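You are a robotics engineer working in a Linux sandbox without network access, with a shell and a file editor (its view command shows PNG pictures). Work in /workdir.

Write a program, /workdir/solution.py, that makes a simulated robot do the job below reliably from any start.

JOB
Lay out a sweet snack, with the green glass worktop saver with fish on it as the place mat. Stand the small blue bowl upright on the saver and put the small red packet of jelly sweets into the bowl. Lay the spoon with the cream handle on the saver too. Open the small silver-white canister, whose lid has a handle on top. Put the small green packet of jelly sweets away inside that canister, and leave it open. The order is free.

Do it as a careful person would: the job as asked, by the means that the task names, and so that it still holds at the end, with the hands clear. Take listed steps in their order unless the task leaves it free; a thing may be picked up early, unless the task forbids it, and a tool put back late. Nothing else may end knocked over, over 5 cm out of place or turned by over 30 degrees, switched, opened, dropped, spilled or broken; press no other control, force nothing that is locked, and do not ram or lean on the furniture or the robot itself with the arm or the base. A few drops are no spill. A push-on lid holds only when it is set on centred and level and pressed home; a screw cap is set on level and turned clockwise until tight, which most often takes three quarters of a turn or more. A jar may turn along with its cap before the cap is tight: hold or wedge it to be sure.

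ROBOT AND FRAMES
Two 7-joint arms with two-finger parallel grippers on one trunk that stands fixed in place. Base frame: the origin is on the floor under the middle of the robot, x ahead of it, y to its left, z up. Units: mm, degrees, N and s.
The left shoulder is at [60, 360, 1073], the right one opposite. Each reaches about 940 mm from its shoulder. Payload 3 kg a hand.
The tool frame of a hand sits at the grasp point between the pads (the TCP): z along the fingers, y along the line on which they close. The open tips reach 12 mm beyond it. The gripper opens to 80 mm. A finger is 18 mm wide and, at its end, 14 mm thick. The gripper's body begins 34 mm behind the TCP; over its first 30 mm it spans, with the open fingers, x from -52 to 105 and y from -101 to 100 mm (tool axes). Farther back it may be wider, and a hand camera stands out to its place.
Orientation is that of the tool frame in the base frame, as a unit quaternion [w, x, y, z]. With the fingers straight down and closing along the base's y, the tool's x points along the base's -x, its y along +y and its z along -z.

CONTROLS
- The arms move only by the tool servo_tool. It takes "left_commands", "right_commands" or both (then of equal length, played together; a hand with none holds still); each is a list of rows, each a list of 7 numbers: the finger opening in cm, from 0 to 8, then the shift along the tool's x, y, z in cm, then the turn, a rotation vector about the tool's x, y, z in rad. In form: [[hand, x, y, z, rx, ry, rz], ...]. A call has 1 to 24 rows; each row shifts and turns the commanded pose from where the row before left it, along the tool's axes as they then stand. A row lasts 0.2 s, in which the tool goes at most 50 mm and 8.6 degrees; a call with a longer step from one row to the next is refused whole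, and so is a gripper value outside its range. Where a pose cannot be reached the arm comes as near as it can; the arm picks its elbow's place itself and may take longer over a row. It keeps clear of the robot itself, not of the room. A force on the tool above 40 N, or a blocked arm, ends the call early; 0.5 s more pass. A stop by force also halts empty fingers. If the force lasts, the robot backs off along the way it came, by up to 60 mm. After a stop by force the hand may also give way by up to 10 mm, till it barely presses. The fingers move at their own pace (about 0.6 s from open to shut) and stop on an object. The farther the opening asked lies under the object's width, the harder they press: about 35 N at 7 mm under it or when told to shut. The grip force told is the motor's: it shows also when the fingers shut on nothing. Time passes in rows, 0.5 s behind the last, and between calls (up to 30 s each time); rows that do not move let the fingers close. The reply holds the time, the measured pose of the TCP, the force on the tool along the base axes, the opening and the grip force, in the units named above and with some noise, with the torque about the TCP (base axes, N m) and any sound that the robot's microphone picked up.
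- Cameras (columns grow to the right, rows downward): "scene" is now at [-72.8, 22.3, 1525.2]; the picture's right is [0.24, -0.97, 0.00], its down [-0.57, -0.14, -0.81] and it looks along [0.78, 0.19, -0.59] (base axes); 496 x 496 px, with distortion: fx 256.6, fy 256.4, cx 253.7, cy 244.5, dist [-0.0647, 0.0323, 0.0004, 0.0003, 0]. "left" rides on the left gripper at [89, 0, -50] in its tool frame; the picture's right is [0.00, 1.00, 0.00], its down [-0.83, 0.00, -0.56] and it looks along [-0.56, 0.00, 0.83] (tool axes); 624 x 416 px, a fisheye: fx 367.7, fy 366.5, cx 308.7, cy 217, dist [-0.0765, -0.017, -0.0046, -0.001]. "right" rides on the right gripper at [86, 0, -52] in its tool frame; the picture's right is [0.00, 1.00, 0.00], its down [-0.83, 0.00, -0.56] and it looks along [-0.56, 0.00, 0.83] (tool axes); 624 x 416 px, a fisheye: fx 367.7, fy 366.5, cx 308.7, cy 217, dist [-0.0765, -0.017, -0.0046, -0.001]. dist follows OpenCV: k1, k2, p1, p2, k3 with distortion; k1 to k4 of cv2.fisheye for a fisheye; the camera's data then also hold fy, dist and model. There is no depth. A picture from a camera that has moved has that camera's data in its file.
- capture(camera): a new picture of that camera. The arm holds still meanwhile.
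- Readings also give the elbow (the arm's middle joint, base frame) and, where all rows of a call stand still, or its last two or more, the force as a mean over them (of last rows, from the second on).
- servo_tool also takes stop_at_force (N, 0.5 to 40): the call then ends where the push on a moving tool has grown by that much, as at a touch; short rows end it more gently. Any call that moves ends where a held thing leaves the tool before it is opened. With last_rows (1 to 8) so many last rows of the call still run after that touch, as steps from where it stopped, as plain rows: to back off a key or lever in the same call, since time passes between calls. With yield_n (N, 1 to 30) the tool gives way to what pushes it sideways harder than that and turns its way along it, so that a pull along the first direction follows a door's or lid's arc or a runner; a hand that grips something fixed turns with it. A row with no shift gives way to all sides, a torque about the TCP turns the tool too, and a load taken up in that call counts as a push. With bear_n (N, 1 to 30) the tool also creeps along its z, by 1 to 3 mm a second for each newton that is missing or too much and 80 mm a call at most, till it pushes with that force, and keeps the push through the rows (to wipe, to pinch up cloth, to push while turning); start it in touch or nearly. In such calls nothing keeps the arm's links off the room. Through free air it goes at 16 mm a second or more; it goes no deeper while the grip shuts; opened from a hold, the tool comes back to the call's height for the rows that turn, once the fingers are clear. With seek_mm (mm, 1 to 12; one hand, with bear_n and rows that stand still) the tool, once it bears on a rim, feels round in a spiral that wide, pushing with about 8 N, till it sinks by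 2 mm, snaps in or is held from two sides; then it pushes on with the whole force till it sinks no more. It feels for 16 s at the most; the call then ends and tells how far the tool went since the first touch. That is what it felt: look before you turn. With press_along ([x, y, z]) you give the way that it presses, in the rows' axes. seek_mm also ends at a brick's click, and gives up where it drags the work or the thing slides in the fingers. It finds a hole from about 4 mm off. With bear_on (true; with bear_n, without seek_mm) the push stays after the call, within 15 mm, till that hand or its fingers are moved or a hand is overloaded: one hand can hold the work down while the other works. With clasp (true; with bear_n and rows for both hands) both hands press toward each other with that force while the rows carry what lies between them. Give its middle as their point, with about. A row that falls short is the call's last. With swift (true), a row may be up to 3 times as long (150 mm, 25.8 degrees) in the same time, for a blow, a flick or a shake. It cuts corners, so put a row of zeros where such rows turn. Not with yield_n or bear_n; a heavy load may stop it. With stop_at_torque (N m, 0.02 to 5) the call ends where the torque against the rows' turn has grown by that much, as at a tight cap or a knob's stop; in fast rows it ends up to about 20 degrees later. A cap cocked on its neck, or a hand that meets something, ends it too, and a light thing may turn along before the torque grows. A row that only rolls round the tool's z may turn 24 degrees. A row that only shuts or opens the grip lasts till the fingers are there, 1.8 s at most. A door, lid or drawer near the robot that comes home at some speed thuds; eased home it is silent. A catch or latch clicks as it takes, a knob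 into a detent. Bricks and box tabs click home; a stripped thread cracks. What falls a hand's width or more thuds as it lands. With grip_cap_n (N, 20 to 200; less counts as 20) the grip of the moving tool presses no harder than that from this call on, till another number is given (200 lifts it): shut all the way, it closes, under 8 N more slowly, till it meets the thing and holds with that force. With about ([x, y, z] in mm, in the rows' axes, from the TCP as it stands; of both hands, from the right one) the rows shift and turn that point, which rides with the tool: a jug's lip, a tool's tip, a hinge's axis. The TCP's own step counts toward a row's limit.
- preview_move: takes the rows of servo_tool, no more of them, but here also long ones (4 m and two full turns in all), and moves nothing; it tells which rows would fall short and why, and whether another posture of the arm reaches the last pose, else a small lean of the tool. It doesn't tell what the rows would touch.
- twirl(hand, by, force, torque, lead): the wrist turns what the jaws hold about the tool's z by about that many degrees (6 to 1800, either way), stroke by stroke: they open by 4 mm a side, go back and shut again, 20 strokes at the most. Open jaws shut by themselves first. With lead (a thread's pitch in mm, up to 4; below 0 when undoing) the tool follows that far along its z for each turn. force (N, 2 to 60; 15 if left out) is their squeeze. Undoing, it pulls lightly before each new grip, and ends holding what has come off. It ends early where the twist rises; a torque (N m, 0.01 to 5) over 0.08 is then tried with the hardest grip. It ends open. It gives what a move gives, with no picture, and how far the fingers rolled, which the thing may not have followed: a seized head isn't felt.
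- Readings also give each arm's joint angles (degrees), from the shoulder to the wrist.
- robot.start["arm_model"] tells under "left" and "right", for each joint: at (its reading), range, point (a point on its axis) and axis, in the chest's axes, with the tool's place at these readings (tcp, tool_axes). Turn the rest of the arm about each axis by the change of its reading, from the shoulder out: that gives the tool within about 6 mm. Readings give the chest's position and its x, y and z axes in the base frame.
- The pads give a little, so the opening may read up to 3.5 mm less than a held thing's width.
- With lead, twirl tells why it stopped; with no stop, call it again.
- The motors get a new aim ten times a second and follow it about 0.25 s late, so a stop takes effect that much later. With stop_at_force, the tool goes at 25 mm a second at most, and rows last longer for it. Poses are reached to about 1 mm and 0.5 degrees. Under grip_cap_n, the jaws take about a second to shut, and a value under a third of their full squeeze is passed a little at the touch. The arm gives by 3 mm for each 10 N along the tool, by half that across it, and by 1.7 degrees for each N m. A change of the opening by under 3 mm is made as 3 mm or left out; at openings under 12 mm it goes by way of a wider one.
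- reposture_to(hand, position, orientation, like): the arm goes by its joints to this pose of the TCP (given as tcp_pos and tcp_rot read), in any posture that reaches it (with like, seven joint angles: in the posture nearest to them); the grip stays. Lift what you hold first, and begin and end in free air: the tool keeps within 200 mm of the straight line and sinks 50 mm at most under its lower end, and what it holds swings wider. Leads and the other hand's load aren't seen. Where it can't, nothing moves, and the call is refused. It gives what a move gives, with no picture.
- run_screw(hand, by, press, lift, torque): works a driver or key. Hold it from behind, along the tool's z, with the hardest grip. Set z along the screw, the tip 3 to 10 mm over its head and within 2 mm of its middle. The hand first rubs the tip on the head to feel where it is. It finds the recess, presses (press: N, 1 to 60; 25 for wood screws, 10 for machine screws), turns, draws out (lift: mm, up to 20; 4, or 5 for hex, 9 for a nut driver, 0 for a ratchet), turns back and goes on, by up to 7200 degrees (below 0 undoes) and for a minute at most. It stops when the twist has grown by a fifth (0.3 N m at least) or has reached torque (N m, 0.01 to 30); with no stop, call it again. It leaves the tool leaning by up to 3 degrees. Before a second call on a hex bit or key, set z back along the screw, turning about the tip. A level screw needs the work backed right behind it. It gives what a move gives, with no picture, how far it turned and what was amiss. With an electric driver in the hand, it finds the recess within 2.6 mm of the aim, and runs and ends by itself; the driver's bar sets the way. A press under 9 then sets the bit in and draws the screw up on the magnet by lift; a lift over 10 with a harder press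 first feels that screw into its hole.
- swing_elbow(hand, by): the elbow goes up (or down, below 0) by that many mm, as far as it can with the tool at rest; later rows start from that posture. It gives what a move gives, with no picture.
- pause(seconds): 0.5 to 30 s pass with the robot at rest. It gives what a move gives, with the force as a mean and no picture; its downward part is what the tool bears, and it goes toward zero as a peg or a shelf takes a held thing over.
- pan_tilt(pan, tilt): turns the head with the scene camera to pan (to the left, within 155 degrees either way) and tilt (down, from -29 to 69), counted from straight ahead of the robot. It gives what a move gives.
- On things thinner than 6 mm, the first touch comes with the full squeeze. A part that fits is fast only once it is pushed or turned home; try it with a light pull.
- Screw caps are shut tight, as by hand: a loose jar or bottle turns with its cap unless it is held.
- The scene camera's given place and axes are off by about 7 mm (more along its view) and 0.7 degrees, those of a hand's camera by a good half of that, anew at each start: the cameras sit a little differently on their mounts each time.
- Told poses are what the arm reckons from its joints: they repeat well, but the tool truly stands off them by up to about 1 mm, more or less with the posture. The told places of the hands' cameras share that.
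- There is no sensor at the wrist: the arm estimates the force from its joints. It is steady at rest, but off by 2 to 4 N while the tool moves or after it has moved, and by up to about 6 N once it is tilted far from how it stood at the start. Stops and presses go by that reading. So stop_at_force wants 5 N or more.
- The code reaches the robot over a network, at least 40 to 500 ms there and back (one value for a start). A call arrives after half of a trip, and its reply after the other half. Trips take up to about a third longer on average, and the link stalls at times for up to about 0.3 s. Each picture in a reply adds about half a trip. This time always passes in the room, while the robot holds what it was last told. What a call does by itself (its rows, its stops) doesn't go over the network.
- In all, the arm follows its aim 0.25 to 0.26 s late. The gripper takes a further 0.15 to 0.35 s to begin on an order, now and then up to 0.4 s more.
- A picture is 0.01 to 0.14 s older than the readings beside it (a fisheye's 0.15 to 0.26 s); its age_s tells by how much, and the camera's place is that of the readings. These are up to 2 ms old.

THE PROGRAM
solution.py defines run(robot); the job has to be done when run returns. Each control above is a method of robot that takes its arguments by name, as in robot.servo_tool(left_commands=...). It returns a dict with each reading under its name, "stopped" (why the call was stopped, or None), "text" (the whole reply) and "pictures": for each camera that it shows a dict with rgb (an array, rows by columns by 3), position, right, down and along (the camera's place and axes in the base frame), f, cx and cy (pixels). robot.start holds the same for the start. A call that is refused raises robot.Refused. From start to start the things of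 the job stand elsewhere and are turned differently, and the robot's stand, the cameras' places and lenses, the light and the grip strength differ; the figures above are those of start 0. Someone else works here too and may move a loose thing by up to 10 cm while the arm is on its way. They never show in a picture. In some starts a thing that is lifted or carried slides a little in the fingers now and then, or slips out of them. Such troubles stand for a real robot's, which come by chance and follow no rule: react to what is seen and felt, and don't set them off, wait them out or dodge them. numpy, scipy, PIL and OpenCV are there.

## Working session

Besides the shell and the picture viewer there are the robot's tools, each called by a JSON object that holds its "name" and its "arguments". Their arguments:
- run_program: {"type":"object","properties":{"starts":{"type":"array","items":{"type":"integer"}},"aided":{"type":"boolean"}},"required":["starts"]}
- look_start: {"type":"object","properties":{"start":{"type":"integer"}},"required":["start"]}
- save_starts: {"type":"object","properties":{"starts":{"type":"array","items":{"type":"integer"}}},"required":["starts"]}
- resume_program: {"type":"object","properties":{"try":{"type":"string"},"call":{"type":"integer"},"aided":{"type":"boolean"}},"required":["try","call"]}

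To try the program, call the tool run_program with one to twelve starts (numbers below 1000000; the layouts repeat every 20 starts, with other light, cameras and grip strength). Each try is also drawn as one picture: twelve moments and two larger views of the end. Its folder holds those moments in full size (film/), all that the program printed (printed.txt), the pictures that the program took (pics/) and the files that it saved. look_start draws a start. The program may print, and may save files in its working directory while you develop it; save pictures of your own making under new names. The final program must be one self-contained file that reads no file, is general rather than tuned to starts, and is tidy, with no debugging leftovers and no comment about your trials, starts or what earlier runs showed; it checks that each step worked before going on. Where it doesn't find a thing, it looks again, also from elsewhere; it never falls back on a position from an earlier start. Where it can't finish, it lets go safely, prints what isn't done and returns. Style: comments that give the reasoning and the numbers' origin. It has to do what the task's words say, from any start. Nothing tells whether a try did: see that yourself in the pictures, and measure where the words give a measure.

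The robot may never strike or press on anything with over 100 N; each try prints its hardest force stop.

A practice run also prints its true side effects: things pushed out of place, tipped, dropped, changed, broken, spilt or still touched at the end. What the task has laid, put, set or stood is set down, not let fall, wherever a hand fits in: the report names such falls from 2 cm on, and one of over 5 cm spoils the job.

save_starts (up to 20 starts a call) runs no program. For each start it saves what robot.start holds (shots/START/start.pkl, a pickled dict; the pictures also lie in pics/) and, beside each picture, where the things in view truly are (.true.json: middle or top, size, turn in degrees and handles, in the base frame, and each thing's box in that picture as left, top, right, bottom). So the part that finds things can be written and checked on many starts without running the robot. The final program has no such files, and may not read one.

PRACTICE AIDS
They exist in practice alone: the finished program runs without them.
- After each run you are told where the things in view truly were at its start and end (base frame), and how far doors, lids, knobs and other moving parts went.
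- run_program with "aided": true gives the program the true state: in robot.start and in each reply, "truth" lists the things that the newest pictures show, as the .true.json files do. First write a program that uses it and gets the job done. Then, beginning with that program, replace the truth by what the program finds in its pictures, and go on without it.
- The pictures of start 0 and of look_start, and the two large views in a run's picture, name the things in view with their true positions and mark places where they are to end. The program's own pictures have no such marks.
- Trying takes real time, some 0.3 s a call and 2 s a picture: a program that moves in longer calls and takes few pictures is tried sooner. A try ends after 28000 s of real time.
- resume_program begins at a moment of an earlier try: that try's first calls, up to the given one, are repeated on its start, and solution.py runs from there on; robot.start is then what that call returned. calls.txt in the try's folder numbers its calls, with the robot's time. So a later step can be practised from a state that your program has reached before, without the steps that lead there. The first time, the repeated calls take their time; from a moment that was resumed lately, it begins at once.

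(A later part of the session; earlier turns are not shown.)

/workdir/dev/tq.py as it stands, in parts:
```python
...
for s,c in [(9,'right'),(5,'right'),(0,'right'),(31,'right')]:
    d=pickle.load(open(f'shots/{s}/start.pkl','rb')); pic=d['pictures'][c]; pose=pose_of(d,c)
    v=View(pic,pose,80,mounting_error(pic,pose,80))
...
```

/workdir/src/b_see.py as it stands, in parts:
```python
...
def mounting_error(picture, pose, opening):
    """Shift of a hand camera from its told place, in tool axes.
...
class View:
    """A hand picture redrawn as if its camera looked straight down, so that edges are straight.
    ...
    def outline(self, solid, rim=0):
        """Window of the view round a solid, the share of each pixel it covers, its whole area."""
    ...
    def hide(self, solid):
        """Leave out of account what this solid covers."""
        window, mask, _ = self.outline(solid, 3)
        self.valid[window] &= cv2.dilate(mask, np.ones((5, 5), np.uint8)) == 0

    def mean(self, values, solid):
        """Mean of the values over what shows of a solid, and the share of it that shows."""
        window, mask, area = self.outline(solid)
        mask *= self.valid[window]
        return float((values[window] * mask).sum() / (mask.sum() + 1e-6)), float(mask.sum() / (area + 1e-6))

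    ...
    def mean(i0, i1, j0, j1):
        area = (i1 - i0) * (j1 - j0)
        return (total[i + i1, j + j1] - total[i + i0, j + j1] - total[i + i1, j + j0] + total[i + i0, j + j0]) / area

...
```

View /workdir/v/a.png

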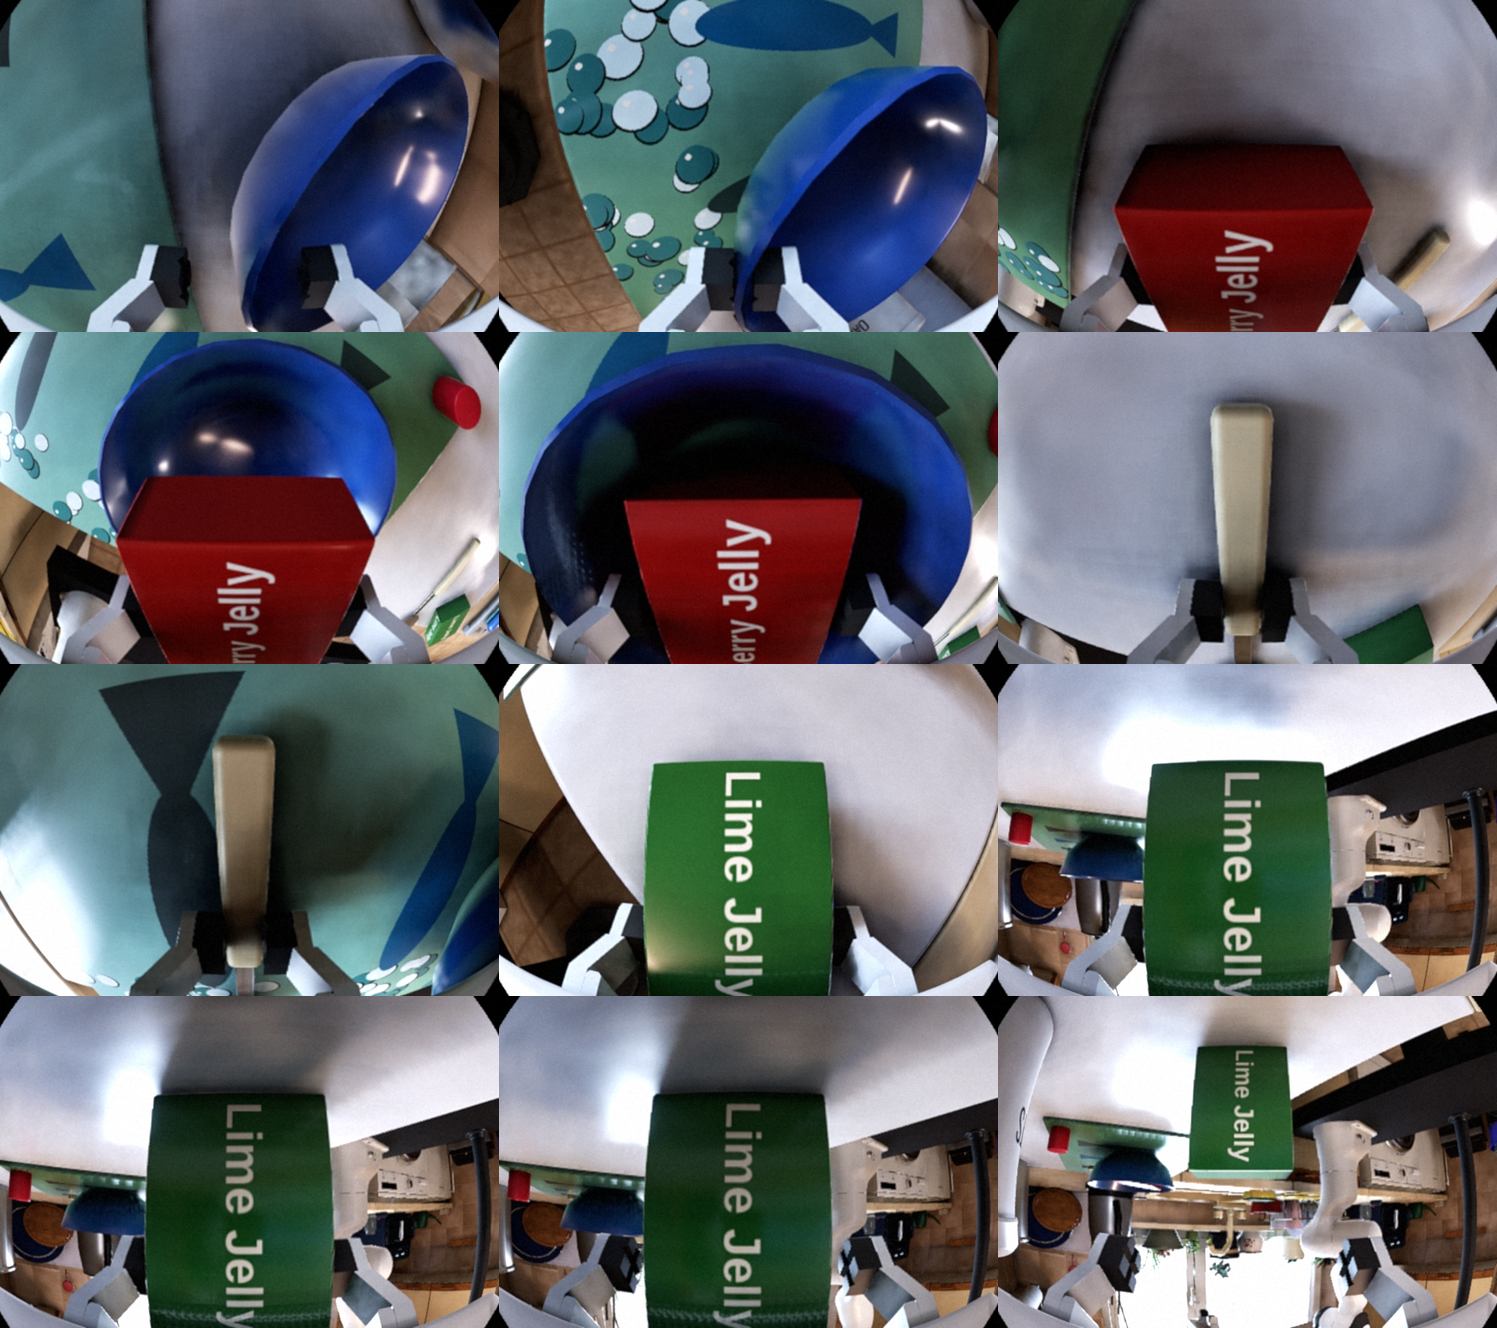

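```bash
cd /workdir && mkdir -p old && cp src/*.py old/ && cat > src/a_head.py <<'E'
"""Lay out a snack on the worktop saver and put the spare packet away in the canister.

Things are found in the hand cameras by fitting their known shapes to their colours.  A small
planner picks the hand, the grasp and the way from a model of the arm's reach and of the hand's
outline.  Every step is judged from a new picture and done again if it did not work.
Units are mm, degrees and N, in the base frame.
"""
import heapq
from collections import ChainMap, namedtuple
from functools import lru_cache, partial
from itertools import islice, product

import cv2
import numpy as np
from scipy.ndimage import map_coordinates
from scipy.optimize import minimize
from scipy.spatial.transform import Rotation

# ---------------------------------------------------------------- the things, as measured

TOP = 910.0                          # height of the worktop
SAVER = (270.0, 400.0, 6.0)
PACKET = (85.0, 60.0, 30.0)
SPOON = (181.0, 32.0, 9.0)           # x runs toward the scoop
HANDLE = (88.0, 13.0, 9.0)           # the spoon's cream half
BOWL = (150.0, 150.0, 56.0)
BOWL_WALL = ((0, 3), (36, 4), (57, 20), (72, 53))       # radius and height of its middle line
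BOWL_FLARE = 21.0                    # lean of that wall at the rim
BOWL_SEAT = 20.0                     # a packet lodges so high up the wall
CANISTER = (106.0, 106.0, 135.0)
CANISTER_WALL = ((0, 1), (52, 1), (52, 134))
RIM = TOP + CANISTER[2]
LID = (112.0, 112.0, 44.0)           # with its knob
LID_SKIRT = 14.0                     # so far it reaches down over the canister
LID_DOME = 26.0                      # height without the knob
KNOB = (22.0, 22.0, 12.0)
BOTTLE_TOP = (32.0, 32.0, 30.0)
JAR = (100.0, 100.0, 150.0)          # the glass jar with the wooden lid


class Setback(Exception):
    """A step went otherwise than planned."""


# ---------------------------------------------------------------- geometry

def turn(axis, degrees):
    """Rotation matrix about x (0), y (1) or z (2); for an array of angles, one for each."""
    angle = np.radians(np.asarray(degrees, float))
    i, j = (axis + 1) % 3, (axis + 2) % 3
    m = np.zeros(angle.shape + (3, 3))
    m[..., axis, axis] = 1
    m[..., i, i] = m[..., j, j] = np.cos(angle)
    m[..., j, i] = np.sin(angle)
    m[..., i, j] = -np.sin(angle)
    return m


def heading(vector):
    return np.degrees(np.arctan2(vector[..., 1], vector[..., 0]))


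def toward(degrees):
    return turn(2, degrees)[..., 0]


def wrap(degrees):
    return (degrees + 180) % 360 - 180


def length(vectors):
    return np.linalg.norm(vectors, axis=-1)


def unit(vectors):
    return vectors / (length(vectors)[..., None] + 1e-9)


def apart(one, other):
    """Distance between the middles of two solids, seen from above."""
    return length(one.centre[:2] - other.centre[:2])


def ramp(values, zero, one):
    return np.clip((values - zero) / (one - zero), 0, 1)


def grid(*ranges):
    """Every combination of the values, as one flat array for each range."""
    return [a.ravel().astype(float) for a in np.meshgrid(*ranges, indexing="ij")]


DOWN = np.diag([1.0, -1.0, -1.0])


def tool_axes(pose):
    """A pose is (x, y, z, yaw, tilt, roll).  Yaw is where the hand's camera side faces, tilt
    swings the fingers toward that side, and roll swings them along the line they close on."""
    return turn(2, pose[..., 3]) @ turn(1, -pose[..., 4]) @ turn(0, pose[..., 5]) @ DOWN


def carried(points, poses):
    """Points of the tool frame in the base frame, at each pose."""
    return poses[..., None, :3] + points @ np.swapaxes(tool_axes(poses), -1, -2)


def shifted(pose, up=0.0, back=0.0):
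    """The pose raised, and drawn back along the fingers."""
    out = np.array(pose, float)
    out[..., :3] -= back * tool_axes(out)[..., 2]
    out[..., 2] += up
    return out


class Solid:
    """A box, or a cylinder about its own z.  A vessel has the section of its wall as well."""
    CUBE = np.array(list(product((-1.0, 1.0), repeat=3)))
    DRUM = np.array([(np.cos(a), np.sin(a), z) for z in (-1, 1) for a in np.arange(24) * np.pi / 12])

    def __init__(self, centre, size, axes=np.eye(3), rounded=False, wall=None):
        self.centre = np.array(centre, float)
        self.size = np.array(size, float)
        self.axes = axes
        self.rounded = rounded
        self.wall = wall

    @classmethod
    def standing(cls, x, y, foot, size, yaw=0.0, **kind):
        return cls((x, y, foot + size[2] / 2), size, turn(2, yaw), **kind)

    @classmethod
    def between(cls, low, high):
        return cls(np.add(low, high) / 2, np.abs(np.subtract(high, low)))

    @property
    def yaw(self):
        return heading(self.axes[:, 0])

    @property
    def foot(self):
        return self.corners()[:, 2].min()

    @property
    def top(self):
        return self.corners()[:, 2].max()

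    def moved(self, centre, axes):
        return Solid(centre, self.size, axes, self.rounded, self.wall)

    def out_of(self, pose):
        """This solid, given in the tool frame, with the tool at that pose."""
        axes = tool_axes(pose)
        return self.moved(pose[:3] + axes @ self.centre, axes @ self.axes)

    def into(self, pose):
        axes = tool_axes(pose).T
        return self.moved(axes @ (self.centre - pose[:3]), axes @ self.axes)

    def corners(self):
        return self.centre + ((self.DRUM if self.rounded else self.CUBE) * self.size / 2) @ self.axes.T

    def skin(self):
        """Points on the surface: 6 mm apart along the edges, which hit first, and 18 on the faces."""
        points = []
        for spacing, sides in ((6, 2), (18, 1)):
            ticks = np.column_stack(grid(*(np.linspace(-1, 1, int(s // spacing) + 2) for s in self.size)))
            points.append(ticks[(np.abs(ticks) == 1).sum(1) >= sides])
        points = np.vstack(points)
        if self.rounded:
            points[:, :2] = unit(points[:, :2]) * np.abs(points[:, :2]).max(1, keepdims=True)
        return self.centre + (points * self.size / 2) @ self.axes.T

    def distance(self, points):
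        """Signed distance of points from the surface."""
        x, y, z = np.moveaxis((points - self.centre) @ self.axes, -1, 0)
        a, b, c = self.size / 2
        if self.wall is not None:
            section = np.hypot(x, y) + 1j * (z + c)
            joints = [complex(*point) for point in self.wall]
            nearest = [p + (q - p) * np.clip(((section - p) / (q - p)).real, 0, 1) for p, q in zip(joints, joints[1:])]
            return np.abs(section - np.array(nearest)).min(0) - (a - self.wall[-1][0])
        gaps = (np.hypot(x, y) - a, abs(z) - c) if self.rounded else (abs(x) - a, abs(y) - b, abs(z) - c)
        return np.sqrt(sum(np.maximum(g, 0) ** 2 for g in gaps)) + np.minimum(np.maximum.reduce(gaps), 0)

    def inset(self, points):
        """How far points lie inside the outline, seen from above; below 0 for those outside."""
        return -Solid(self.centre, (*self.size[:2], 1e4), self.axes, self.rounded).distance(points)


def finger_parts(opening):
    """Pad, bend and root of both fingers in the tool frame: they thicken outward to 26 mm."""
    spans = ((0, 15, 12, -6), (7, 22, -6, -14), (13, 26, -14, -34))
    return [Solid.between((-9, side * (opening / 2 + inner), front), (9, side * (opening / 2 + outer), back))
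            for side in (-1, 1) for inner, outer, front, back in spans]


# The rest of the hand in the tool frame: shell, the small box on its back, camera with its stalk.
SHELL = Solid.between((-21, -101, -34), (21, 101, -114))
HAND_PARTS = (SHELL, Solid.between((-54, -22, -44), (-21, 22, -88)), Solid.between((21, -20, -46), (110, 20, -90)))


@lru_cache(maxsize=None)
def hand_skin(opening):
    return np.vstack([part.skin() for part in (*finger_parts(opening), *HAND_PARTS)])


def fixtures(x, y):
    """The white worktop and what stands round it, measured from its near right corner."""
    return {
        "worktop": Solid.between((x, y, 0), (x + 620, y + 1400, TOP)),
        "side top": Solid.between((x, y - 260, 0), (x + 620, y, TOP)),
        "scale": Solid.between((x + 18, y - 220, TOP), (x + 275, y - 56, TOP + 72)),
        "wipes": Solid.between((x + 120, y - 180, TOP), (x + 265, y - 88, TOP + 103)),
        "bottles": Solid.between((x + 260, y - 160, TOP), (x + 385, y - 56, TOP + 180)),
        "crock": Solid.standing(x + 512, y - 83, TOP, (310, 310, 350), rounded=True),
        "kettle": Solid.standing(x + 117, y + 1014, TOP, (240, 240, 260), rounded=True),
        "cupboard": Solid.between((x + 280, y + 300, TOP + 440), (x + 620, y + 1400, TOP + 1200)),
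    }
E
cat > src/c_arm.py <<'E'


# ---------------------------------------------------------------- moving

def line(start, end, mm=14.0, degrees=2.6):
    """Poses from one to the other.  Three of the usual steps stay within a row's 50 mm and 8.6 degrees."""
    steps = max(length(end[:3] - start[:3]) / mm, length(end[3:] - start[3:]) / degrees)
    return np.linspace(start, end, int(steps) + 2)


def eased(leg, pace):
    """One pose for each row along a leg, at up to `pace` of its steps, starting and ending slowly."""
    rows, speeds = 0, np.zeros(0)
    while speeds.sum() * pace < len(leg) - 1:
        rows += 1
        speeds = np.minimum(np.arange(1, rows + 1), np.arange(rows, 0, -1)).clip(max=3) / 3
    if rows > 24:
        return eased(leg[:len(leg) // 2 + 1], pace) + eased(leg[len(leg) // 2:], pace)
    at = speeds.cumsum() / speeds.sum() * (len(leg) - 1)
    return [np.column_stack([np.interp(at, np.arange(len(leg)), column) for column in leg.T])]


class Arm:
    """One arm: what it can reach, what it holds, and the calls that move it."""
    UPPER, FORE = 326.6, 392.8        # shoulder to elbow and elbow to wrist, from the arm model
    NECK, OFFSET = 207.0, 88.0        # the wrist lies so far behind the TCP, and so far off its axis
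    LIMB = 58.0                       # radius of the balls that stand for wrist and forearm

    def __init__(self, robot, side):
        start = robot.start
        self.robot, self.side = robot, side
        self.sign = 1 if side == "left" else -1
        self.shoulder = np.add(start["chest position"], start["arm_model"][side]["point"][0])
        self.read(start)
        self.asked = self.width       # the opening it is told to have
        self.holding = self.load = None       # name of what it holds, and that solid in the tool frame
        self.camera_shift = mounting_error(start["pictures"][side], self.pose, self.width)

    def read(self, reply):
        w, x, y, z = reply[f"{self.side}_tcp_rot"]
        axes = Rotation.from_quat([x, y, z, w]).as_matrix()
        yaw, pitch, roll = Rotation.from_matrix(axes @ DOWN).as_euler("ZYX", degrees=True)
        self.pose = self.unwound(np.array([*reply[f"{self.side}_tcp_pos"], yaw, -pitch, roll]))
        self.width = reply[f"{self.side}_width"]

    def wrist(self, poses):
        """Place of the wrist and the direction in which it stands off the tool's axis."""
        along = tool_axes(poses)[..., 2]
        neck = poses[..., :3] - self.NECK * along
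        home = self.shoulder - neck
        off = unit(home - along * (home * along).sum(-1, keepdims=True))
        return neck + self.OFFSET * off, off

    def twist(self, poses):
        """Angle of the last joint, counted from where the camera faces outward: -29 to 299."""
        off = np.einsum("...i,...ij->...j", self.wrist(poses)[1], tool_axes(poses))
        return (self.sign * (180 + heading(off)) + 45) % 360 - 45

    def unwound(self, poses):
        """The same poses with their yaw counted as the last joint turns, for it cannot go round."""
        out = np.array(poses, float)
        about = heading(out[..., :3] - self.shoulder) + self.sign * self.twist(out)
        out[..., 3] = about + wrap(out[..., 3] - about)
        return out

    def strain(self, poses):
        """0 for easy poses and 1 shortly before the elbow or a wrist joint is at its end."""
        span = self.wrist(poses)[0] - self.shoulder
        stretch = length(span)        # 719 with the elbow straight
        slant = np.clip((self.FORE ** 2 + stretch ** 2 - self.UPPER ** 2) / (2 * self.FORE * stretch), -1, 1)
        aim = (unit(span) * tool_axes(poses)[..., 2]).sum(-1)
        bend = np.degrees(np.arccos(aim) - np.arccos(slant)) - 12.1       # sixth joint: -33 at the least
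        twist = self.twist(poses)
        return np.maximum.reduce([(stretch - 660) / 52, (400 - stretch) / 65, (5 - bend) / 25,
                                  (10 - twist) / 27, (twist - 260) / 27, 0 * twist])

    def drawn_in(self, poses):
        """Poses that are too far for the arm, drawn level toward the shoulder."""
        out = np.array(poses, float)
        for _ in range(3):
            span = self.wrist(out)[0] - self.shoulder
            out[..., :2] -= unit(span[..., :2]) * np.maximum(length(span) - 713, 0)[..., None]
        return out

    def limbs(self, poses):
        """Middles of balls round wrist and forearm, which is taken to hang as low as it can."""
        along = tool_axes(poses)[..., 2]
        wrist, off = self.wrist(poses)
        across, home = np.cross(along, off), unit(self.shoulder - wrist)
        return np.stack([poses[..., :3] - back * along for back in (155, 205, 240)]
                        + [wrist + up * home + side * across for up in (0, 80, 160, 240) for side in (-50, 0, 50)], -2)

    def skin(self):
        return np.vstack([hand_skin(round(self.width))] + ([self.load.skin()] if self.holding else []))

    def send(self, poses, **options):
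        """One row for each pose.  Tells whether the call was stopped."""
        chain = np.vstack([self.pose, poses])
        axes = tool_axes(chain)
        shifts = np.einsum("ni,nij->nj", np.diff(chain[:, :3], axis=0), axes[:-1]) / 10
        turns = Rotation.from_matrix(np.swapaxes(axes[:-1], 1, 2) @ axes[1:]).as_rotvec()
        rows = np.column_stack([np.full(len(shifts), self.asked / 10), shifts, turns])
        reply = self.robot.servo_tool(**{f"{self.side}_commands": rows.tolist()}, **options)
        self.read(reply)
        if self.holding and self.width < 3:       # the thinnest thing it holds is the bowl's 6 mm wall
            lost, self.holding = self.holding, None
            raise Setback(f"the {lost} slipped out of the {self.side} hand")
        return bool(reply["stopped"])

    def miss(self, pose):
        """How far the tool is from a pose; a degree counts as 2 mm, its effect a hand's length away."""
        return length(pose[:3] - self.pose[:3]) + 2 * length(wrap(pose[3:] - self.pose[3:]))

    def follow(self, legs):
        """Move through free air, slower with a load, in as few calls as there can be."""
        calls = []
        for part in (part for leg in legs for part in eased(leg, 2 if self.holding else 3)):
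            if calls and len(calls[-1]) + len(part) <= 24:
                part = np.vstack([calls.pop(), part])
            calls.append(part)
        for poses in calls:
            if self.send(poses) or self.miss(poses[-1]) > 12:
                raise Setback(f"the {self.side} arm did not get where it was sent")

    def feel(self, goal, step=5.0, force=6.0):
        """Creep to a pose, by `step` mm a row.  Tells whether it touched something before."""
        while True:
            poses = line(self.pose, goal, step)[1:]
            if self.send(poses[:24], stop_at_force=force):
                return True
            if len(poses) <= 24:
                return False
            if self.miss(poses[23]) > 12:
                raise Setback(f"the {self.side} arm did not get where it was sent")

    def grip(self, opening):
        if opening != self.asked:
            self.asked = opening
            self.send(self.pose)
E
cat > src/d_plan.py <<'E'


# ---------------------------------------------------------------- planning

Grasps = namedtuple("Grasps", "poses costs width opening")
Places = namedtuple("Places", "hovers poses costs vessel")
Move = namedtuple("Move", "cost arm hover pose")

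HOVER = 90.0          # so far behind a grasp, the hand's camera has the thing in its middle
RETREAT = 70.0        # draws the fingers clear of anything they have let go
GROUND = ("worktop", "side top", "saver")


def gaps(obstacles, arm, poses, skin):
    """Clearance of each obstacle from the arm and the points on its tool, at each pose."""
    points, limbs = carried(skin, poses), arm.limbs(poses)
    out = []
    for solid in obstacles.values():
        gap = solid.distance(limbs).min(-1) - arm.LIMB
        near = solid.distance(poses[..., :3]) < length(skin).max() + 40
        if near.any():
            gap[near] = np.minimum(gap[near], solid.distance(points[near]).min(-1))
        out.append(gap)
    return np.stack(out, -1)


def ranked(obstacles, arm, hovers, poses, costs, close, stages):
    """The moves that are in reach and clear, best first.

    Each stage is (from, to, points on the tool).  The ground and the thing named by `close` may
    come within 1.5 mm.  The rest is known less well: it must stay 6 mm off and should stay 25.
    """
    near = np.array([name in GROUND or name == close for name in obstacles])
    strain = np.max([arm.strain(end) for stage in stages for end in stage[:2]], 0)
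    hovers, poses = arm.unwound(hovers), arm.unwound(poses)
    costs = costs + 25 * strain ** 2 + 0.04 * length(hovers[:, 3:] - arm.pose[3:])
    order = [i for i in np.argsort(costs) if strain[i] < 1]
    waiting = []
    while order:
        batch, order = order[:12], order[12:]
        gap = np.min([gaps(obstacles, arm, np.linspace(start[batch], end[batch], 4), skin).min(0)
                      for start, end, skin in stages], 0)
        for i, tight, wide in zip(batch, gap[:, near].min(1), gap[:, ~near].min(1)):
            if tight > 1.5 and wide > 6:
                heapq.heappush(waiting, (costs[i] + 1.5 * max(25 - wide, 0) + 3 * max(5 - tight, 0), i))
        while waiting and (not order or waiting[0][0] <= costs[order[0]]):
            cost, i = heapq.heappop(waiting)
            yield Move(cost, arm, hovers[i], poses[i])


def without(things, name):
    return {key: solid for key, solid in things.items() if key != name}


def pickings(things, name, arm, grasps):
    hovers = shifted(grasps.poses, back=HOVER)
    # The lid counts as a drum as high as its knob, so it would seem in the way of its own grasp.
    obstacles = without(things, name) if name == "lid" else things
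    stages = [(hovers, grasps.poses, hand_skin(grasps.opening))]
    return ranked(obstacles, arm, hovers, grasps.poses, grasps.costs, name, stages)


def release_opening(width, places):
    """In a vessel the fingers have room to open by just 4 mm a side."""
    return min(round(width) + (8 if places.vessel else 26), 80)


def placings(things, name, arm, load, width, places):
    hand = hand_skin(release_opening(width, places))
    held = carried(load.skin(), np.array([0, 0, 0, 0, 0, 180.0]))
    stages = [(places.hovers, shifted(places.poses, up=4), np.vstack([hand, held])),
              (places.poses, shifted(places.poses, back=RETREAT), hand)]
    return ranked(without(things, name), arm, places.hovers, places.poses, places.costs, places.vessel, stages)


def as_held(thing, pose):
    """The thing in the tool frame, once the closing jaws have turned it square and centred it."""
    load = thing.moved(thing.centre, turn(2, wrap(4 * (pose[3] - thing.yaw)) / 4) @ thing.axes).into(pose)
    if thing.wall is None:
        load.centre[1] = 0
    return load


def transfer(things, name, arms, grasps, places, bias=None):
    """The best grasp after which the thing can also be put down, or None."""
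    if bias is not None:
        grasps = grasps._replace(costs=grasps.costs + bias(grasps.poses))
    best, best_cost, found = None, np.inf, 0
    for pick in heapq.merge(*(pickings(things, name, arm, grasps) for arm in arms), key=lambda move: move.cost):
        if pick.cost > best_cost or found == 8:
            break
        load = as_held(things[name], pick.pose)
        put = next(placings(things, name, pick.arm, load, grasps.width, places(things, load)), None)
        if put:
            found += 1
            if pick.cost + put.cost < best_cost:
                best, best_cost = pick, pick.cost + put.cost
    return best


def route(things, arm, goal):
    """Legs of the lowest clear way to a pose: up, across and down.  Low, so that a slip is harmless."""
    goal = arm.unwound(goal)
    obstacles, skin = without(things, arm.holding), arm.skin()
    margin = np.array([12 if name in GROUND else 18 for name in obstacles])
    for height in np.arange(min(arm.pose[2], goal[2]), 1330, 12):
        ends = [shifted(end, up=max(height - end[2], 0)) for end in (arm.pose, goal)]
        rise, cross, sink = (arm.drawn_in(line(a, b)) for a, b in zip([arm.pose, *ends], [*ends, goal]))
        if obstacles:
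            if (gaps(obstacles, arm, cross, skin) < margin).any():
                continue
            upright = [gaps(obstacles, arm, leg, skin) for leg in (rise, sink[::-1])]
            if any((gap < np.minimum(gap[0] - 1.5, 4)).any() for gap in upright):
                continue
        if arm.strain(cross).max() < 1.4:
            return [leg for leg in (rise, cross, sink) if length(leg[-1] - leg[0]) > 0.1]
    raise Setback(f"there is no clear way for the {arm.side} arm")


# Grasps.  Their costs are in mm of clearance that one would give up for a handier grasp.

def pinches(points, yaw, tilt, floor):
    """Poses at these points, raised where a fingertip's edge would come within 2 mm of the floor."""
    lean = np.radians(tilt)
    height = np.maximum(points[:, 2], floor + 2 + 12 * np.cos(lean) + 9 * np.abs(np.sin(lean)))
    return np.column_stack([points[:, :2], height, yaw, tilt, 0 * yaw])


def spoon_grasps(spoon):
    """By the handle, best near the middle of the spoon, where it balances."""
    out, flip, skew, tilt = grid((22, 36, 50, 64), (0, 180), (0, -12, 12), (0, 12, 24, 36, 48, -12))
    points = spoon.centre - out[:, None] * spoon.axes[:, 0]
    poses = pinches(points, spoon.yaw + flip + skew, tilt, spoon.foot)
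    return Grasps(poses, 0.5 * out + abs(skew) + 0.4 * abs(tilt) + 6 * (tilt < 0), HANDLE[1], 40)


def bowl_grasps(bowl):
    """By the near rim, 9 mm down, with the pads as slanted as the wall so that it stays level."""
    side, flip = grid(np.arange(-70, 71, 7), (-1, 1))
    points = bowl.centre - 69 * toward(side) + (0, 0, BOWL[2] / 2 - 9)
    poses = np.column_stack([points, side + 90 * flip, 0 * side, -BOWL_FLARE * flip])
    return Grasps(poses, 0.15 * abs(side), 6.5, 36)


def lid_grasps(lid):
    yaw, tilt = grid(np.arange(0, 360, 10), (0, 10, 20, 28, 35, 42))
    points = lid.centre - 3 * np.sin(np.radians(tilt))[:, None] * toward(yaw)     # the pads' middle is 3 mm ahead
    return Grasps(pinches(points, yaw, tilt, lid.foot + LID_DOME), 0.4 * tilt, 20.0, 50)


def packet_grasps(packet, width, tilts, slides, depth):
    """Across the given width, `depth` under the top and slid toward the hand's back.

    Skewed grasps get past a neighbour, and the closing jaws turn the packet square.
    """
    ahead = packet.yaw + (90 if packet.size[0] == width else 0)
    slide, flip, skew, tilt = grid(slides, (0, 180), (0, -8, 8, -16, 16, -22, 22), tilts)
    points = packet.centre - slide[:, None] * toward(ahead + flip) + (0, 0, packet.size[2] / 2 - depth)
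    poses = pinches(points, ahead + flip + skew, tilt, packet.foot)
    costs = 0.4 * abs(slide - slides[0]) + 1.5 * abs(skew) + 0.5 * abs(tilt - tilts[0]) + 6 * (tilt < 0)
    return Grasps(poses, costs, width, min(round(width) + 30, 80))


def broad(packet):
    """The greatest width that fits the jaws, as the packet lies."""
    return PACKET[1] if PACKET[1] in packet.size[:2] else PACKET[2]


def level_grasps(packet):
    return packet_grasps(packet, broad(packet), (0, 12, 24, 36, 48, -12), (0, 10, -10, 20, -20, 30, -30), 9)


def tipping_grasps(packet):
    """Tilted by about 45 degrees, so that the hand is tilted no more than that after a quarter turn."""
    return packet_grasps(packet, broad(packet), (45, 40, 50), (20, 26, 14), 12)


def top_grasps(packet):
    """An upright packet by its thin side and just under its top, to reach deep into the canister."""
    return packet_grasps(packet, PACKET[2], (0, 8, 16, 22, 28, 34, 40), (0, 8), 3)


# Places for a load, which is given in the tool frame.

def poses_over(load, spots, yaw, lean=0.0):
    """Poses that hold the load level, but for `lean`, with its foot on each spot."""
    x, y, z = load.axes[:, 2]
    poses = np.zeros((len(spots), 6))
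    poses[:, 3], poses[:, 4], poses[:, 5] = yaw, np.degrees(np.arcsin(x)) + lean, np.degrees(np.arctan2(-y, -z))
    corners = carried(load.corners(), poses)
    poses[:, :3] = spots - np.column_stack([corners[..., :2].mean(1), corners[..., 2].min(1)])
    return poses


def tipped(load):
    """The same box with that end counted as its foot which points away from the hand."""
    up = turn(1, 90) @ load.axes[:, 2]
    order = np.roll([0, 1, 2], 2 - np.abs(up @ load.axes).argmax())
    axes = load.axes[:, order]
    return Solid(load.centre, load.size[order], axes if up @ axes[:, 2] > 0 else axes @ DOWN)


def on_saver(things, load, home):
    """Well inside the saver's edge and near `home` (in the saver's axes); long things square with it."""
    saver = things["saver"]
    x, y, yaw = grid(np.arange(-60, 61, 20), np.arange(-120, 161, 20), np.arange(0, 360, 15))
    spots = saver.centre + np.column_stack([x, y, 0 * x + SAVER[2] / 2]) @ saver.axes.T
    poses = poses_over(load, spots, saver.yaw + yaw)
    costs = 0.25 * np.hypot(x - home[0], y - home[1])
    if not load.rounded:
        askew = np.abs(wrap(heading(tool_axes(poses) @ load.axes[:, 0]) - saver.yaw))
        costs += 0.3 * np.minimum(askew, 180 - askew) + 0.06 * askew
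    inside = saver.inset(carried(load.corners(), poses)).min(1) > 22
    return Places(shifted(poses[inside], up=25), poses[inside], costs[inside], None)


def in_bowl(things, load):
    bowl = things["bowl"]
    yaw, = grid(np.arange(0, 360, 10))
    spots = np.tile([*bowl.centre[:2], bowl.foot + BOWL_SEAT + 3], (len(yaw), 1))
    poses = poses_over(load, spots, yaw)
    return Places(shifted(poses, up=BOWL[2] - BOWL_SEAT + 20), poses, 0 * yaw, "bowl")


def in_canister(things, load):
    """As deep as the hand's shell lets it go, for that is wider than the mouth.

    Where the canister is far off, the packet goes in leaning: the more tilt, the more reach.
    """
    canister = things["canister"]
    yaw, ahead, lean, spare = grid(np.arange(0, 360, 10), (0, -5, 5, 10), (0, 7, 14), (0, 4, 9))
    spots = canister.centre + ahead[:, None] * toward(yaw)
    spots[:, 2] = RIM + 20
    hovers, poses = poses_over(load, spots, yaw, lean), poses_over(load, spots, yaw)
    poses[:, 2] -= carried(SHELL.corners(), poses)[..., 2].min(1) - (RIM + 3 + spare)
    return Places(hovers, poses, 0.3 * abs(ahead) + 0.5 * lean + 2 * spare, "canister")


def aside(things, load, home=None):
    """On the bare worktop, clear of its edges and its things, and near `home` or else its front middle."""
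    near, right, _ = things["worktop"].corners().min(0)
    x, y = grid(near + np.arange(60, 380, 22), right + np.arange(50, 500, 22))
    spots = np.column_stack([x, y, 0 * x + TOP])
    radius = length(load.size[:2]) / 2 if not load.rounded else load.size[0] / 2
    room = np.min([-solid.inset(spots) for solid in things.values() if solid.foot > TOP - 1 and solid.foot < RIM
                   and solid is not things.get(load_name(things, load))], 0) - radius
    free = (room > 12) & (np.minimum(x - near, y - right) > radius + 25)
    home = (near + 130, right + 230) if home is None else home
    costs = 0.08 * np.hypot(x - home[0], y - home[1]) + 0.3 * np.maximum(70 - room, 0)
    index, yaw = grid(np.flatnonzero(free), np.arange(0, 360, 20))
    index = index.astype(int)
    poses = poses_over(load, spots[index], yaw)
    return Places(shifted(poses, up=25), poses, costs[index], None)
E
```

```text
(no output)
```

```bash
cd /workdir && python3 - <<'E'
import re
p='src/a_head.py'; s=open(p).read()
s=s.replace('''    def corners(self):''','''    def footed(self, up):
        """The same box with its axes renamed, so that z is the one nearest to `up`."""
        order = np.roll([0, 1, 2], 2 - np.abs(up @ self.axes).argmax())
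        axes = self.axes[:, order]
        return Solid(self.centre, self.size[order], axes if up @ axes[:, 2] > 0 else axes @ DOWN, self.rounded)

    def corners(self):''',1)
open(p,'w').write(s)
p='src/d_plan.py'; s=open(p).read()
a=s.index('def ranked('); b=s.index('def route(')
s=s[:a]+'''def ranked(obstacles, arm, hovers, poses, costs, close, stages):
    """The moves that are in reach and clear, best first.

    Each stage is (from, to, points on the tool).  The ground and the thing named by `close` may
    come within 1.5 mm.  The rest is known less well: it must stay 6 mm off and should stay 25.
    """
    near = np.array([name in GROUND or name == close for name in obstacles])
    ends = [shifted(poses, up=25)] + [end for stage in stages for end in stage[:2]]
    strain = np.max([arm.strain(end) for end in ends], 0)
    hovers, poses = arm.unwound(hovers), arm.unwound(poses)
    # Less turning is better, and a move that the hand is already poised for is worth keeping.
    costs = costs + 25 * strain ** 2 + 0.04 * length(hovers[:, 3:] - arm.pose[3:]) + 15 * np.tanh(arm.miss(hovers) / 60)
    order = [i for i in np.argsort(costs) if strain[i] < 1]
    waiting = []
    while order:
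        batch, order = order[:12], order[12:]
        gap = np.min([gaps(obstacles, arm, np.linspace(start[batch], end[batch], 4), skin).min(0)
                      for start, end, skin in stages], 0)
        for i, tight, wide in zip(batch, gap[:, near].min(1), gap[:, ~near].min(1)):
            if tight > 1.5 and wide > 6:
                heapq.heappush(waiting, (costs[i] + 1.5 * max(25 - wide, 0) + 3 * max(5 - tight, 0), i))
        while waiting and (not order or waiting[0][0] <= costs[order[0]]):
            cost, i = heapq.heappop(waiting)
            yield Move(cost, arm, hovers[i], poses[i])


def without(things, name):
    return {key: solid for key, solid in things.items() if key != name}


def pickings(things, name, arm, grasps):
    hovers = shifted(grasps.poses, back=HOVER)
    # The lid counts as a drum as high as its knob, so it would seem in the way of its own grasp.
    obstacles = without(things, name) if name == "lid" else things
    stages = [(hovers, grasps.poses, hand_skin(grasps.opening))]
    return ranked(obstacles, arm, hovers, grasps.poses, grasps.costs, name, stages)


def release_opening(width, places):
    """In a vessel the fingers have room to open by just 4 mm a side."""
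    return min(round(width) + (8 if places.vessel else 26), 80)


def placings(others, arm, load, width, places):
    hand = hand_skin(release_opening(width, places))
    stages = [(places.hovers, shifted(places.poses, up=4), np.vstack([hand, load.skin()])),
              (places.poses, shifted(places.poses, back=RETREAT), hand)]
    return ranked(others, arm, places.hovers, places.poses, places.costs, places.vessel, stages)


def as_held(thing, pose):
    """The thing in the tool frame, once the closing jaws have turned it square and centred it."""
    load = thing.moved(thing.centre, turn(2, wrap(4 * (pose[3] - thing.yaw)) / 4) @ thing.axes).into(pose)
    if thing.wall is None:
        load.centre[1] = 0
    return load


def transfer(things, name, arms, grasps_of, places_for):
    """The best grasp after which the thing can also be put down, or None."""
    grasps, others = grasps_of(things[name]), without(things, name)
    picks = heapq.merge(*(pickings(things, name, arm, grasps) for arm in arms), key=lambda move: move.cost)

    def whole_cost(pick):
        load = as_held(things[name], pick.pose)
        put = next(placings(others, pick.arm, load, grasps.width, places_for(others, load)), None)
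        return put and pick.cost + put.cost

    priced = ((whole_cost(pick), pick) for pick in islice(picks, 150))
    feasible = islice((pair for pair in priced if pair[0] is not None), 8)
    return min(feasible, key=lambda pair: pair[0], default=(None, None))[1]


'''+s[b:]
a=s.index('def tipped('); b=s.index('def on_saver(')
s=s[:a]+s[b:]
a=s.index('def aside(')
s=s[:a]+'''def aside(things, load):
    """On the bare worktop, clear of its edges and its things, and toward its front middle."""
    near, right, _ = things["worktop"].corners().min(0)
    x, y = grid(near + np.arange(60, 380, 22), right + np.arange(50, 500, 22))
    spots = np.column_stack([x, y, 0 * x + TOP])
    radius = (load.size[0] if load.rounded else length(load.size[:2])) / 2
    room = np.min([-solid.inset(spots) for solid in things.values() if TOP - 5 < solid.foot < RIM], 0) - radius
    free = (room > 12) & (np.minimum(x - near, y - right) > radius + 25)
    costs = 0.08 * np.hypot(x - near - 130, y - right - 230) + 0.3 * np.maximum(70 - room, 0)
    index, yaw = grid(np.flatnonzero(free), np.arange(0, 360, 20))
    poses = poses_over(load, spots[index.astype(int)], yaw)
    return Places(shifted(poses, up=25), poses, costs[index.astype(int)], None)


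def tipped_aside(things, load):
    """The same, on that end of the load which points away from the hand."""
    return aside(things, load.footed(turn(1, 90) @ load.axes[:, 2]))
'''
open(p,'w').write(s)
p='src/c_arm.py'; s=open(p).read()
s=s.replace('''    def miss(self, pose):
        """How far the tool is from a pose; a degree counts as 2 mm, its effect a hand's length away."""
        return length(pose[:3] - self.pose[:3]) + 2 * length(wrap(pose[3:] - self.pose[3:]))''','''    def miss(self, poses):
        """How far the tool is from poses; a degree counts as 2 mm, its effect at the shell's ends."""
        return length(poses[..., :3] - self.pose[:3]) + 2 * length(wrap(poses[..., 3:] - self.pose[3:]))''')
open(p,'w').write(s)
E
cat > src/e_job.py <<'E'


# ---------------------------------------------------------------- the job

Goal = namedtuple("Goal", "words needs met step")

# Tilted by 42 degrees and 320 mm up, above all that stands there, a hand's camera sees the
# worktop from its front edge to its back row.  These are places for it, by x and y.
LOOKOUTS = ((670, -70), (670, 300), (740, 100), (600, -220), (740, 420), (600, 120), (760, -130))
PARKED = (520, 470)


def lookout(arm, x, y):
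    """The camera side faces outward, a little toward the middle of the last joint's range."""
    return np.array([x, y, TOP + 320, heading(np.array([x, y]) - arm.shoulder[:2]) / 2 + 12 * arm.sign, 42, 0])


class Job:
    def __init__(self, robot):
        self.robot = robot
        self.arms = [Arm(robot, "left"), Arm(robot, "right")]
        self.active = self.arms[1]
        self.things = {}
        self.ranges = {}              # from how far each thing was seen; none where that is out of date
        for arm in self.arms:
            self.take_in(arm, robot.start["pictures"][arm.side])
        self.goals = (
            Goal("lay the spoon on the saver", ("saver", "spoon"), partial(self.lies_on_saver, "spoon"), self.lay_spoon),
            Goal("stand the bowl on the saver", ("saver", "bowl"), partial(self.lies_on_saver, "bowl"), self.stand_bowl),
            Goal("put the red packet into the bowl", ("bowl", "red packet"),
                 partial(self.is_in, "red packet", "bowl"), self.serve_red),
            Goal("put the green packet into the canister", ("canister", "green packet"),
                 partial(self.is_in, "green packet", "canister"), self.store_green),
            Goal("open the canister", ("canister",), self.is_open, self.open_canister))

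    # Looking

    def take_in(self, arm, picture):
        """Bring the things up to date from a hand's picture.  Gives those that it shows."""
        view = View(picture, arm.pose, arm.width, arm.camera_shift)
        if arm.holding:
            arm.load = in_hand(view, arm)
            view.hide(arm.load.out_of(arm.pose))
        found = sightings(view, self.things, arm.holding)
        for name, solid in found.items():
            distance = length(solid.centre - view.eye)
            # A view from farther off is less exact, by about 2 % of its range, so it only tells of moves.
            if distance < 1.2 * self.ranges.get(name, np.inf) or apart(solid, self.things[name]) > 6 + distance / 50:
                self.things[name], self.ranges[name] = solid, distance
        return found

    def look(self, arm):
        return self.take_in(arm, self.robot.capture(camera=arm.side)["pictures"][arm.side])

    def look_from(self, x, y):
        """With the hand that is at work, unless the place is well over on the other's side."""
        arm = self.active if self.active.sign * y > -130 else self.other(self.active)
        self.travel(arm, arm.drawn_in(lookout(arm, x, y)))
        self.look(arm)

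    def locate(self, name):
        """Make sure of where a thing is: look over its last place, then from every lookout."""
        last = [self.things[name].centre[:2]] if name in self.things else []
        for x, y in [(np.clip(x - 50, 620, 760), y) for x, y in last] + list(LOOKOUTS):
            if name not in self.ranges:
                self.look_from(x, y)
        if name not in self.ranges:
            raise Setback(f"the {name} is nowhere to be seen")

    # Moving things

    def other(self, arm):
        return self.arms[arm is self.arms[0]]

    def park(self, arm):
        pose = lookout(arm, PARKED[0], arm.sign * PARKED[1])
        if arm.miss(pose) > 30:
            arm.follow(route(self.things, arm, pose))

    def travel(self, arm, goal):
        self.park(self.other(arm))
        self.active = arm
        arm.follow(route(self.things, arm, goal))

    def take(self, name, grasps_of, places_for):
        """Grasp a thing so that it can go to one of the places.  Gives the arm, or None if none can."""
        plan = transfer(self.things, name, self.arms, grasps_of, places_for)
        if plan is None:
            return None
        grasps = grasps_of(self.things[name])
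        for _ in range(4):            # it may have been moved while the hand was on its way
            arm = plan.arm
            self.travel(arm, plan.hover)
            arm.grip(grasps.opening)
            self.ranges.pop(name, None)
            self.look(arm)
            self.locate(name)
            plan = transfer(self.things, name, self.arms, grasps_of, places_for)
            if plan is None or grasps_of(self.things[name]).width != grasps.width:
                raise Setback(f"the {name} lies otherwise than it seemed")
            if plan.arm is arm and arm.miss(plan.hover) < 50:
                break
        else:
            raise Setback(f"the {name} keeps changing its place")

        del self.ranges[name]
        arm.follow([line(arm.pose, shifted(plan.pose, back=HOVER / 2))])
        if arm.feel(plan.pose):
            arm.feel(plan.pose, step=2.0, force=8.0)       # a stop by noise does not come twice
        if arm.miss(plan.pose) < 7:
            arm.grip(0)
            if abs(arm.width - grasps.width) < 3.5:
                arm.holding, arm.load = name, as_held(self.things[name], arm.pose)
                return arm
        arm.grip(grasps.opening)
        arm.follow([line(arm.pose, plan.hover)])
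        raise Setback(f"the {arm.side} hand did not get hold of the {name}")

    def choose_place(self, arm, places_for, suits):
        """The best place for the load; one that `suits` the next step goes before the others."""
        others = without(self.things, arm.holding)
        places = places_for(others, arm.load)
        first = None
        for plan in islice(placings(others, arm, arm.load, arm.width, places), 25):
            first = first or plan
            if suits is None or suits({**others, arm.holding: arm.load.out_of(plan.pose).footed(np.eye(3)[2])}):
                return plan, places
        if first is None:
            raise Setback(f"there is no room for the {arm.holding}")
        return first, places

    def put(self, arm, places_for, suits=None):
        name = arm.holding
        plan, places = self.choose_place(arm, places_for, suits)
        for _ in range(4):            # the place may have changed on the way, and so may the hold
            self.travel(arm, plan.hover)
            seen = self.look(arm)
            for rise in (60, 130):
                if places.vessel and places.vessel not in seen:
                    self.travel(arm, arm.drawn_in(shifted(plan.hover, up=rise)))
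                    seen = self.look(arm)
            if places.vessel and places.vessel not in seen:
                del self.ranges[places.vessel]
                raise Setback(f"the {places.vessel} is no longer there")
            plan, places = self.choose_place(arm, places_for, suits)
            if arm.miss(plan.hover) < 40 or length(arm.pose[:2] - plan.hover[:2]) < 15:
                break
        else:
            raise Setback(f"the place for the {name} keeps changing")

        arm.follow([line(arm.pose, plan.hover)])
        if places.vessel == "canister":       # the packet cannot be lowered till it touches
            goal, step, slack = plan.pose, 5.0, 8
        else:
            goal, step, slack = shifted(plan.pose, up=-14), 2.5, 20
        if arm.feel(goal, step, 5.0) and arm.pose[2] > plan.pose[2] + 5:
            arm.feel(goal, 2.0, 8.0)
        if arm.pose[2] > plan.pose[2] + slack:
            arm.follow([line(arm.pose, plan.hover)])
            raise Setback(f"the {name} met something on its way down")
        self.let_go(arm, release_opening(arm.width, places))

    def let_go(self, arm, opening):
        self.things[arm.holding], arm.holding = arm.load.out_of(arm.pose), None
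        arm.grip(opening)
        clear = shifted(arm.pose, back=RETREAT)
        arm.feel(shifted(arm.pose, back=25), force=10.0)
        arm.follow([line(arm.pose, clear)])

    def move(self, name, grasps_of, places_for, suits=None):
        arm = self.take(name, grasps_of, places_for)
        if arm:
            self.put(arm, places_for, suits)
        return bool(arm)

    def bring(self, name, grasps_of, places_for, suits=None):
        """Move a thing to its place or, where no hand can do that at once, to where one can."""
        def handier(things):
            return transfer(things, name, self.arms, grasps_of, places_for) is not None

        any_grasps = level_grasps if name in PACKETS else grasps_of
        if not self.move(name, grasps_of, places_for, suits) and not self.move(name, any_grasps, aside, handier):
            raise Setback(f"no hand can get at the {name}")

    def free_hands(self):
        """After a setback, set down what is still held: on a free spot, or else on what is below."""
        for arm in self.arms:
            try:
                if arm.holding:
                    self.put(arm, aside)
            except Setback:
                if arm.holding:
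                    arm.feel(shifted(arm.pose, up=TOP - arm.pose[2]))
                    self.let_go(arm, 80)

    # The goals and the steps toward them

    def lies_on_saver(self, name):
        return self.things["saver"].inset(self.things[name].corners()).min() > 2

    def is_in(self, name, vessel):
        return apart(self.things[name], self.things[vessel]) < 35 and self.things[name].centre[2] < self.things[vessel].top

    def is_open(self):
        return "lid" not in self.things or self.things["lid"].foot < RIM - 50

    def lay_spoon(self):
        """First of all, since beside the bowl there would be little room for the hand."""
        self.bring("spoon", spoon_grasps, partial(on_saver, home=(0, 100)))

    def stand_bowl(self):
        self.bring("bowl", bowl_grasps, partial(on_saver, home=(-20, -60)))

    def serve_red(self):
        if self.things["red packet"].size[2] == PACKET[0]:        # on its end it would stick out
            self.bring("red packet", tipping_grasps, tipped_aside)
        else:
            self.bring("red packet", level_grasps, in_bowl)

    def store_green(self):
        """Lying flat, the packet is as wide as the mouth, so it is first stood on its end."""
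        def ready(things):
            return transfer(without(things, "lid"), "green packet", self.arms, top_grasps, in_canister) is not None

        if self.things["green packet"].size[2] < PACKET[0]:
            self.bring("green packet", tipping_grasps, tipped_aside, ready)
        elif not self.is_open():
            self.open_canister()
        else:
            self.bring("green packet", top_grasps, in_canister)

    def open_canister(self):
        if not self.move("lid", lid_grasps, aside):
            raise Setback("no hand can get at the lid")

    def work_at(self, goal):
        """Step toward a goal until a picture shows it met.  Tells whether it was met from the first."""
        for steps in range(10):
            try:
                for name in ("worktop", *goal.needs):
                    self.locate(name)
                if goal.met():
                    return steps == 0
                goal.step()
            except Setback as setback:
                print(f"Setback: {setback}.")
                self.free_hands()
        return False

    def do(self):
        """Gives the goals that are not met."""
        for x, y in LOOKOUTS[:2]:
            self.look_from(x, y)
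        for _ in range(4):            # done only when a fresh look at everything finds nothing to do
            unmet = [goal for goal in self.goals if not self.work_at(goal)]
            if not unmet:
                break
            self.ranges = {"worktop": 0}
        for arm in self.arms:
            self.park(arm)
        return unmet


def run(robot):
    unmet = Job(robot).do()
    for goal in unmet:
        print(f"Not done: {goal.words}.")
    if not unmet:
        print("The snack is laid out and the green packet is in the open canister.")
E
```

```text
(no output)
```

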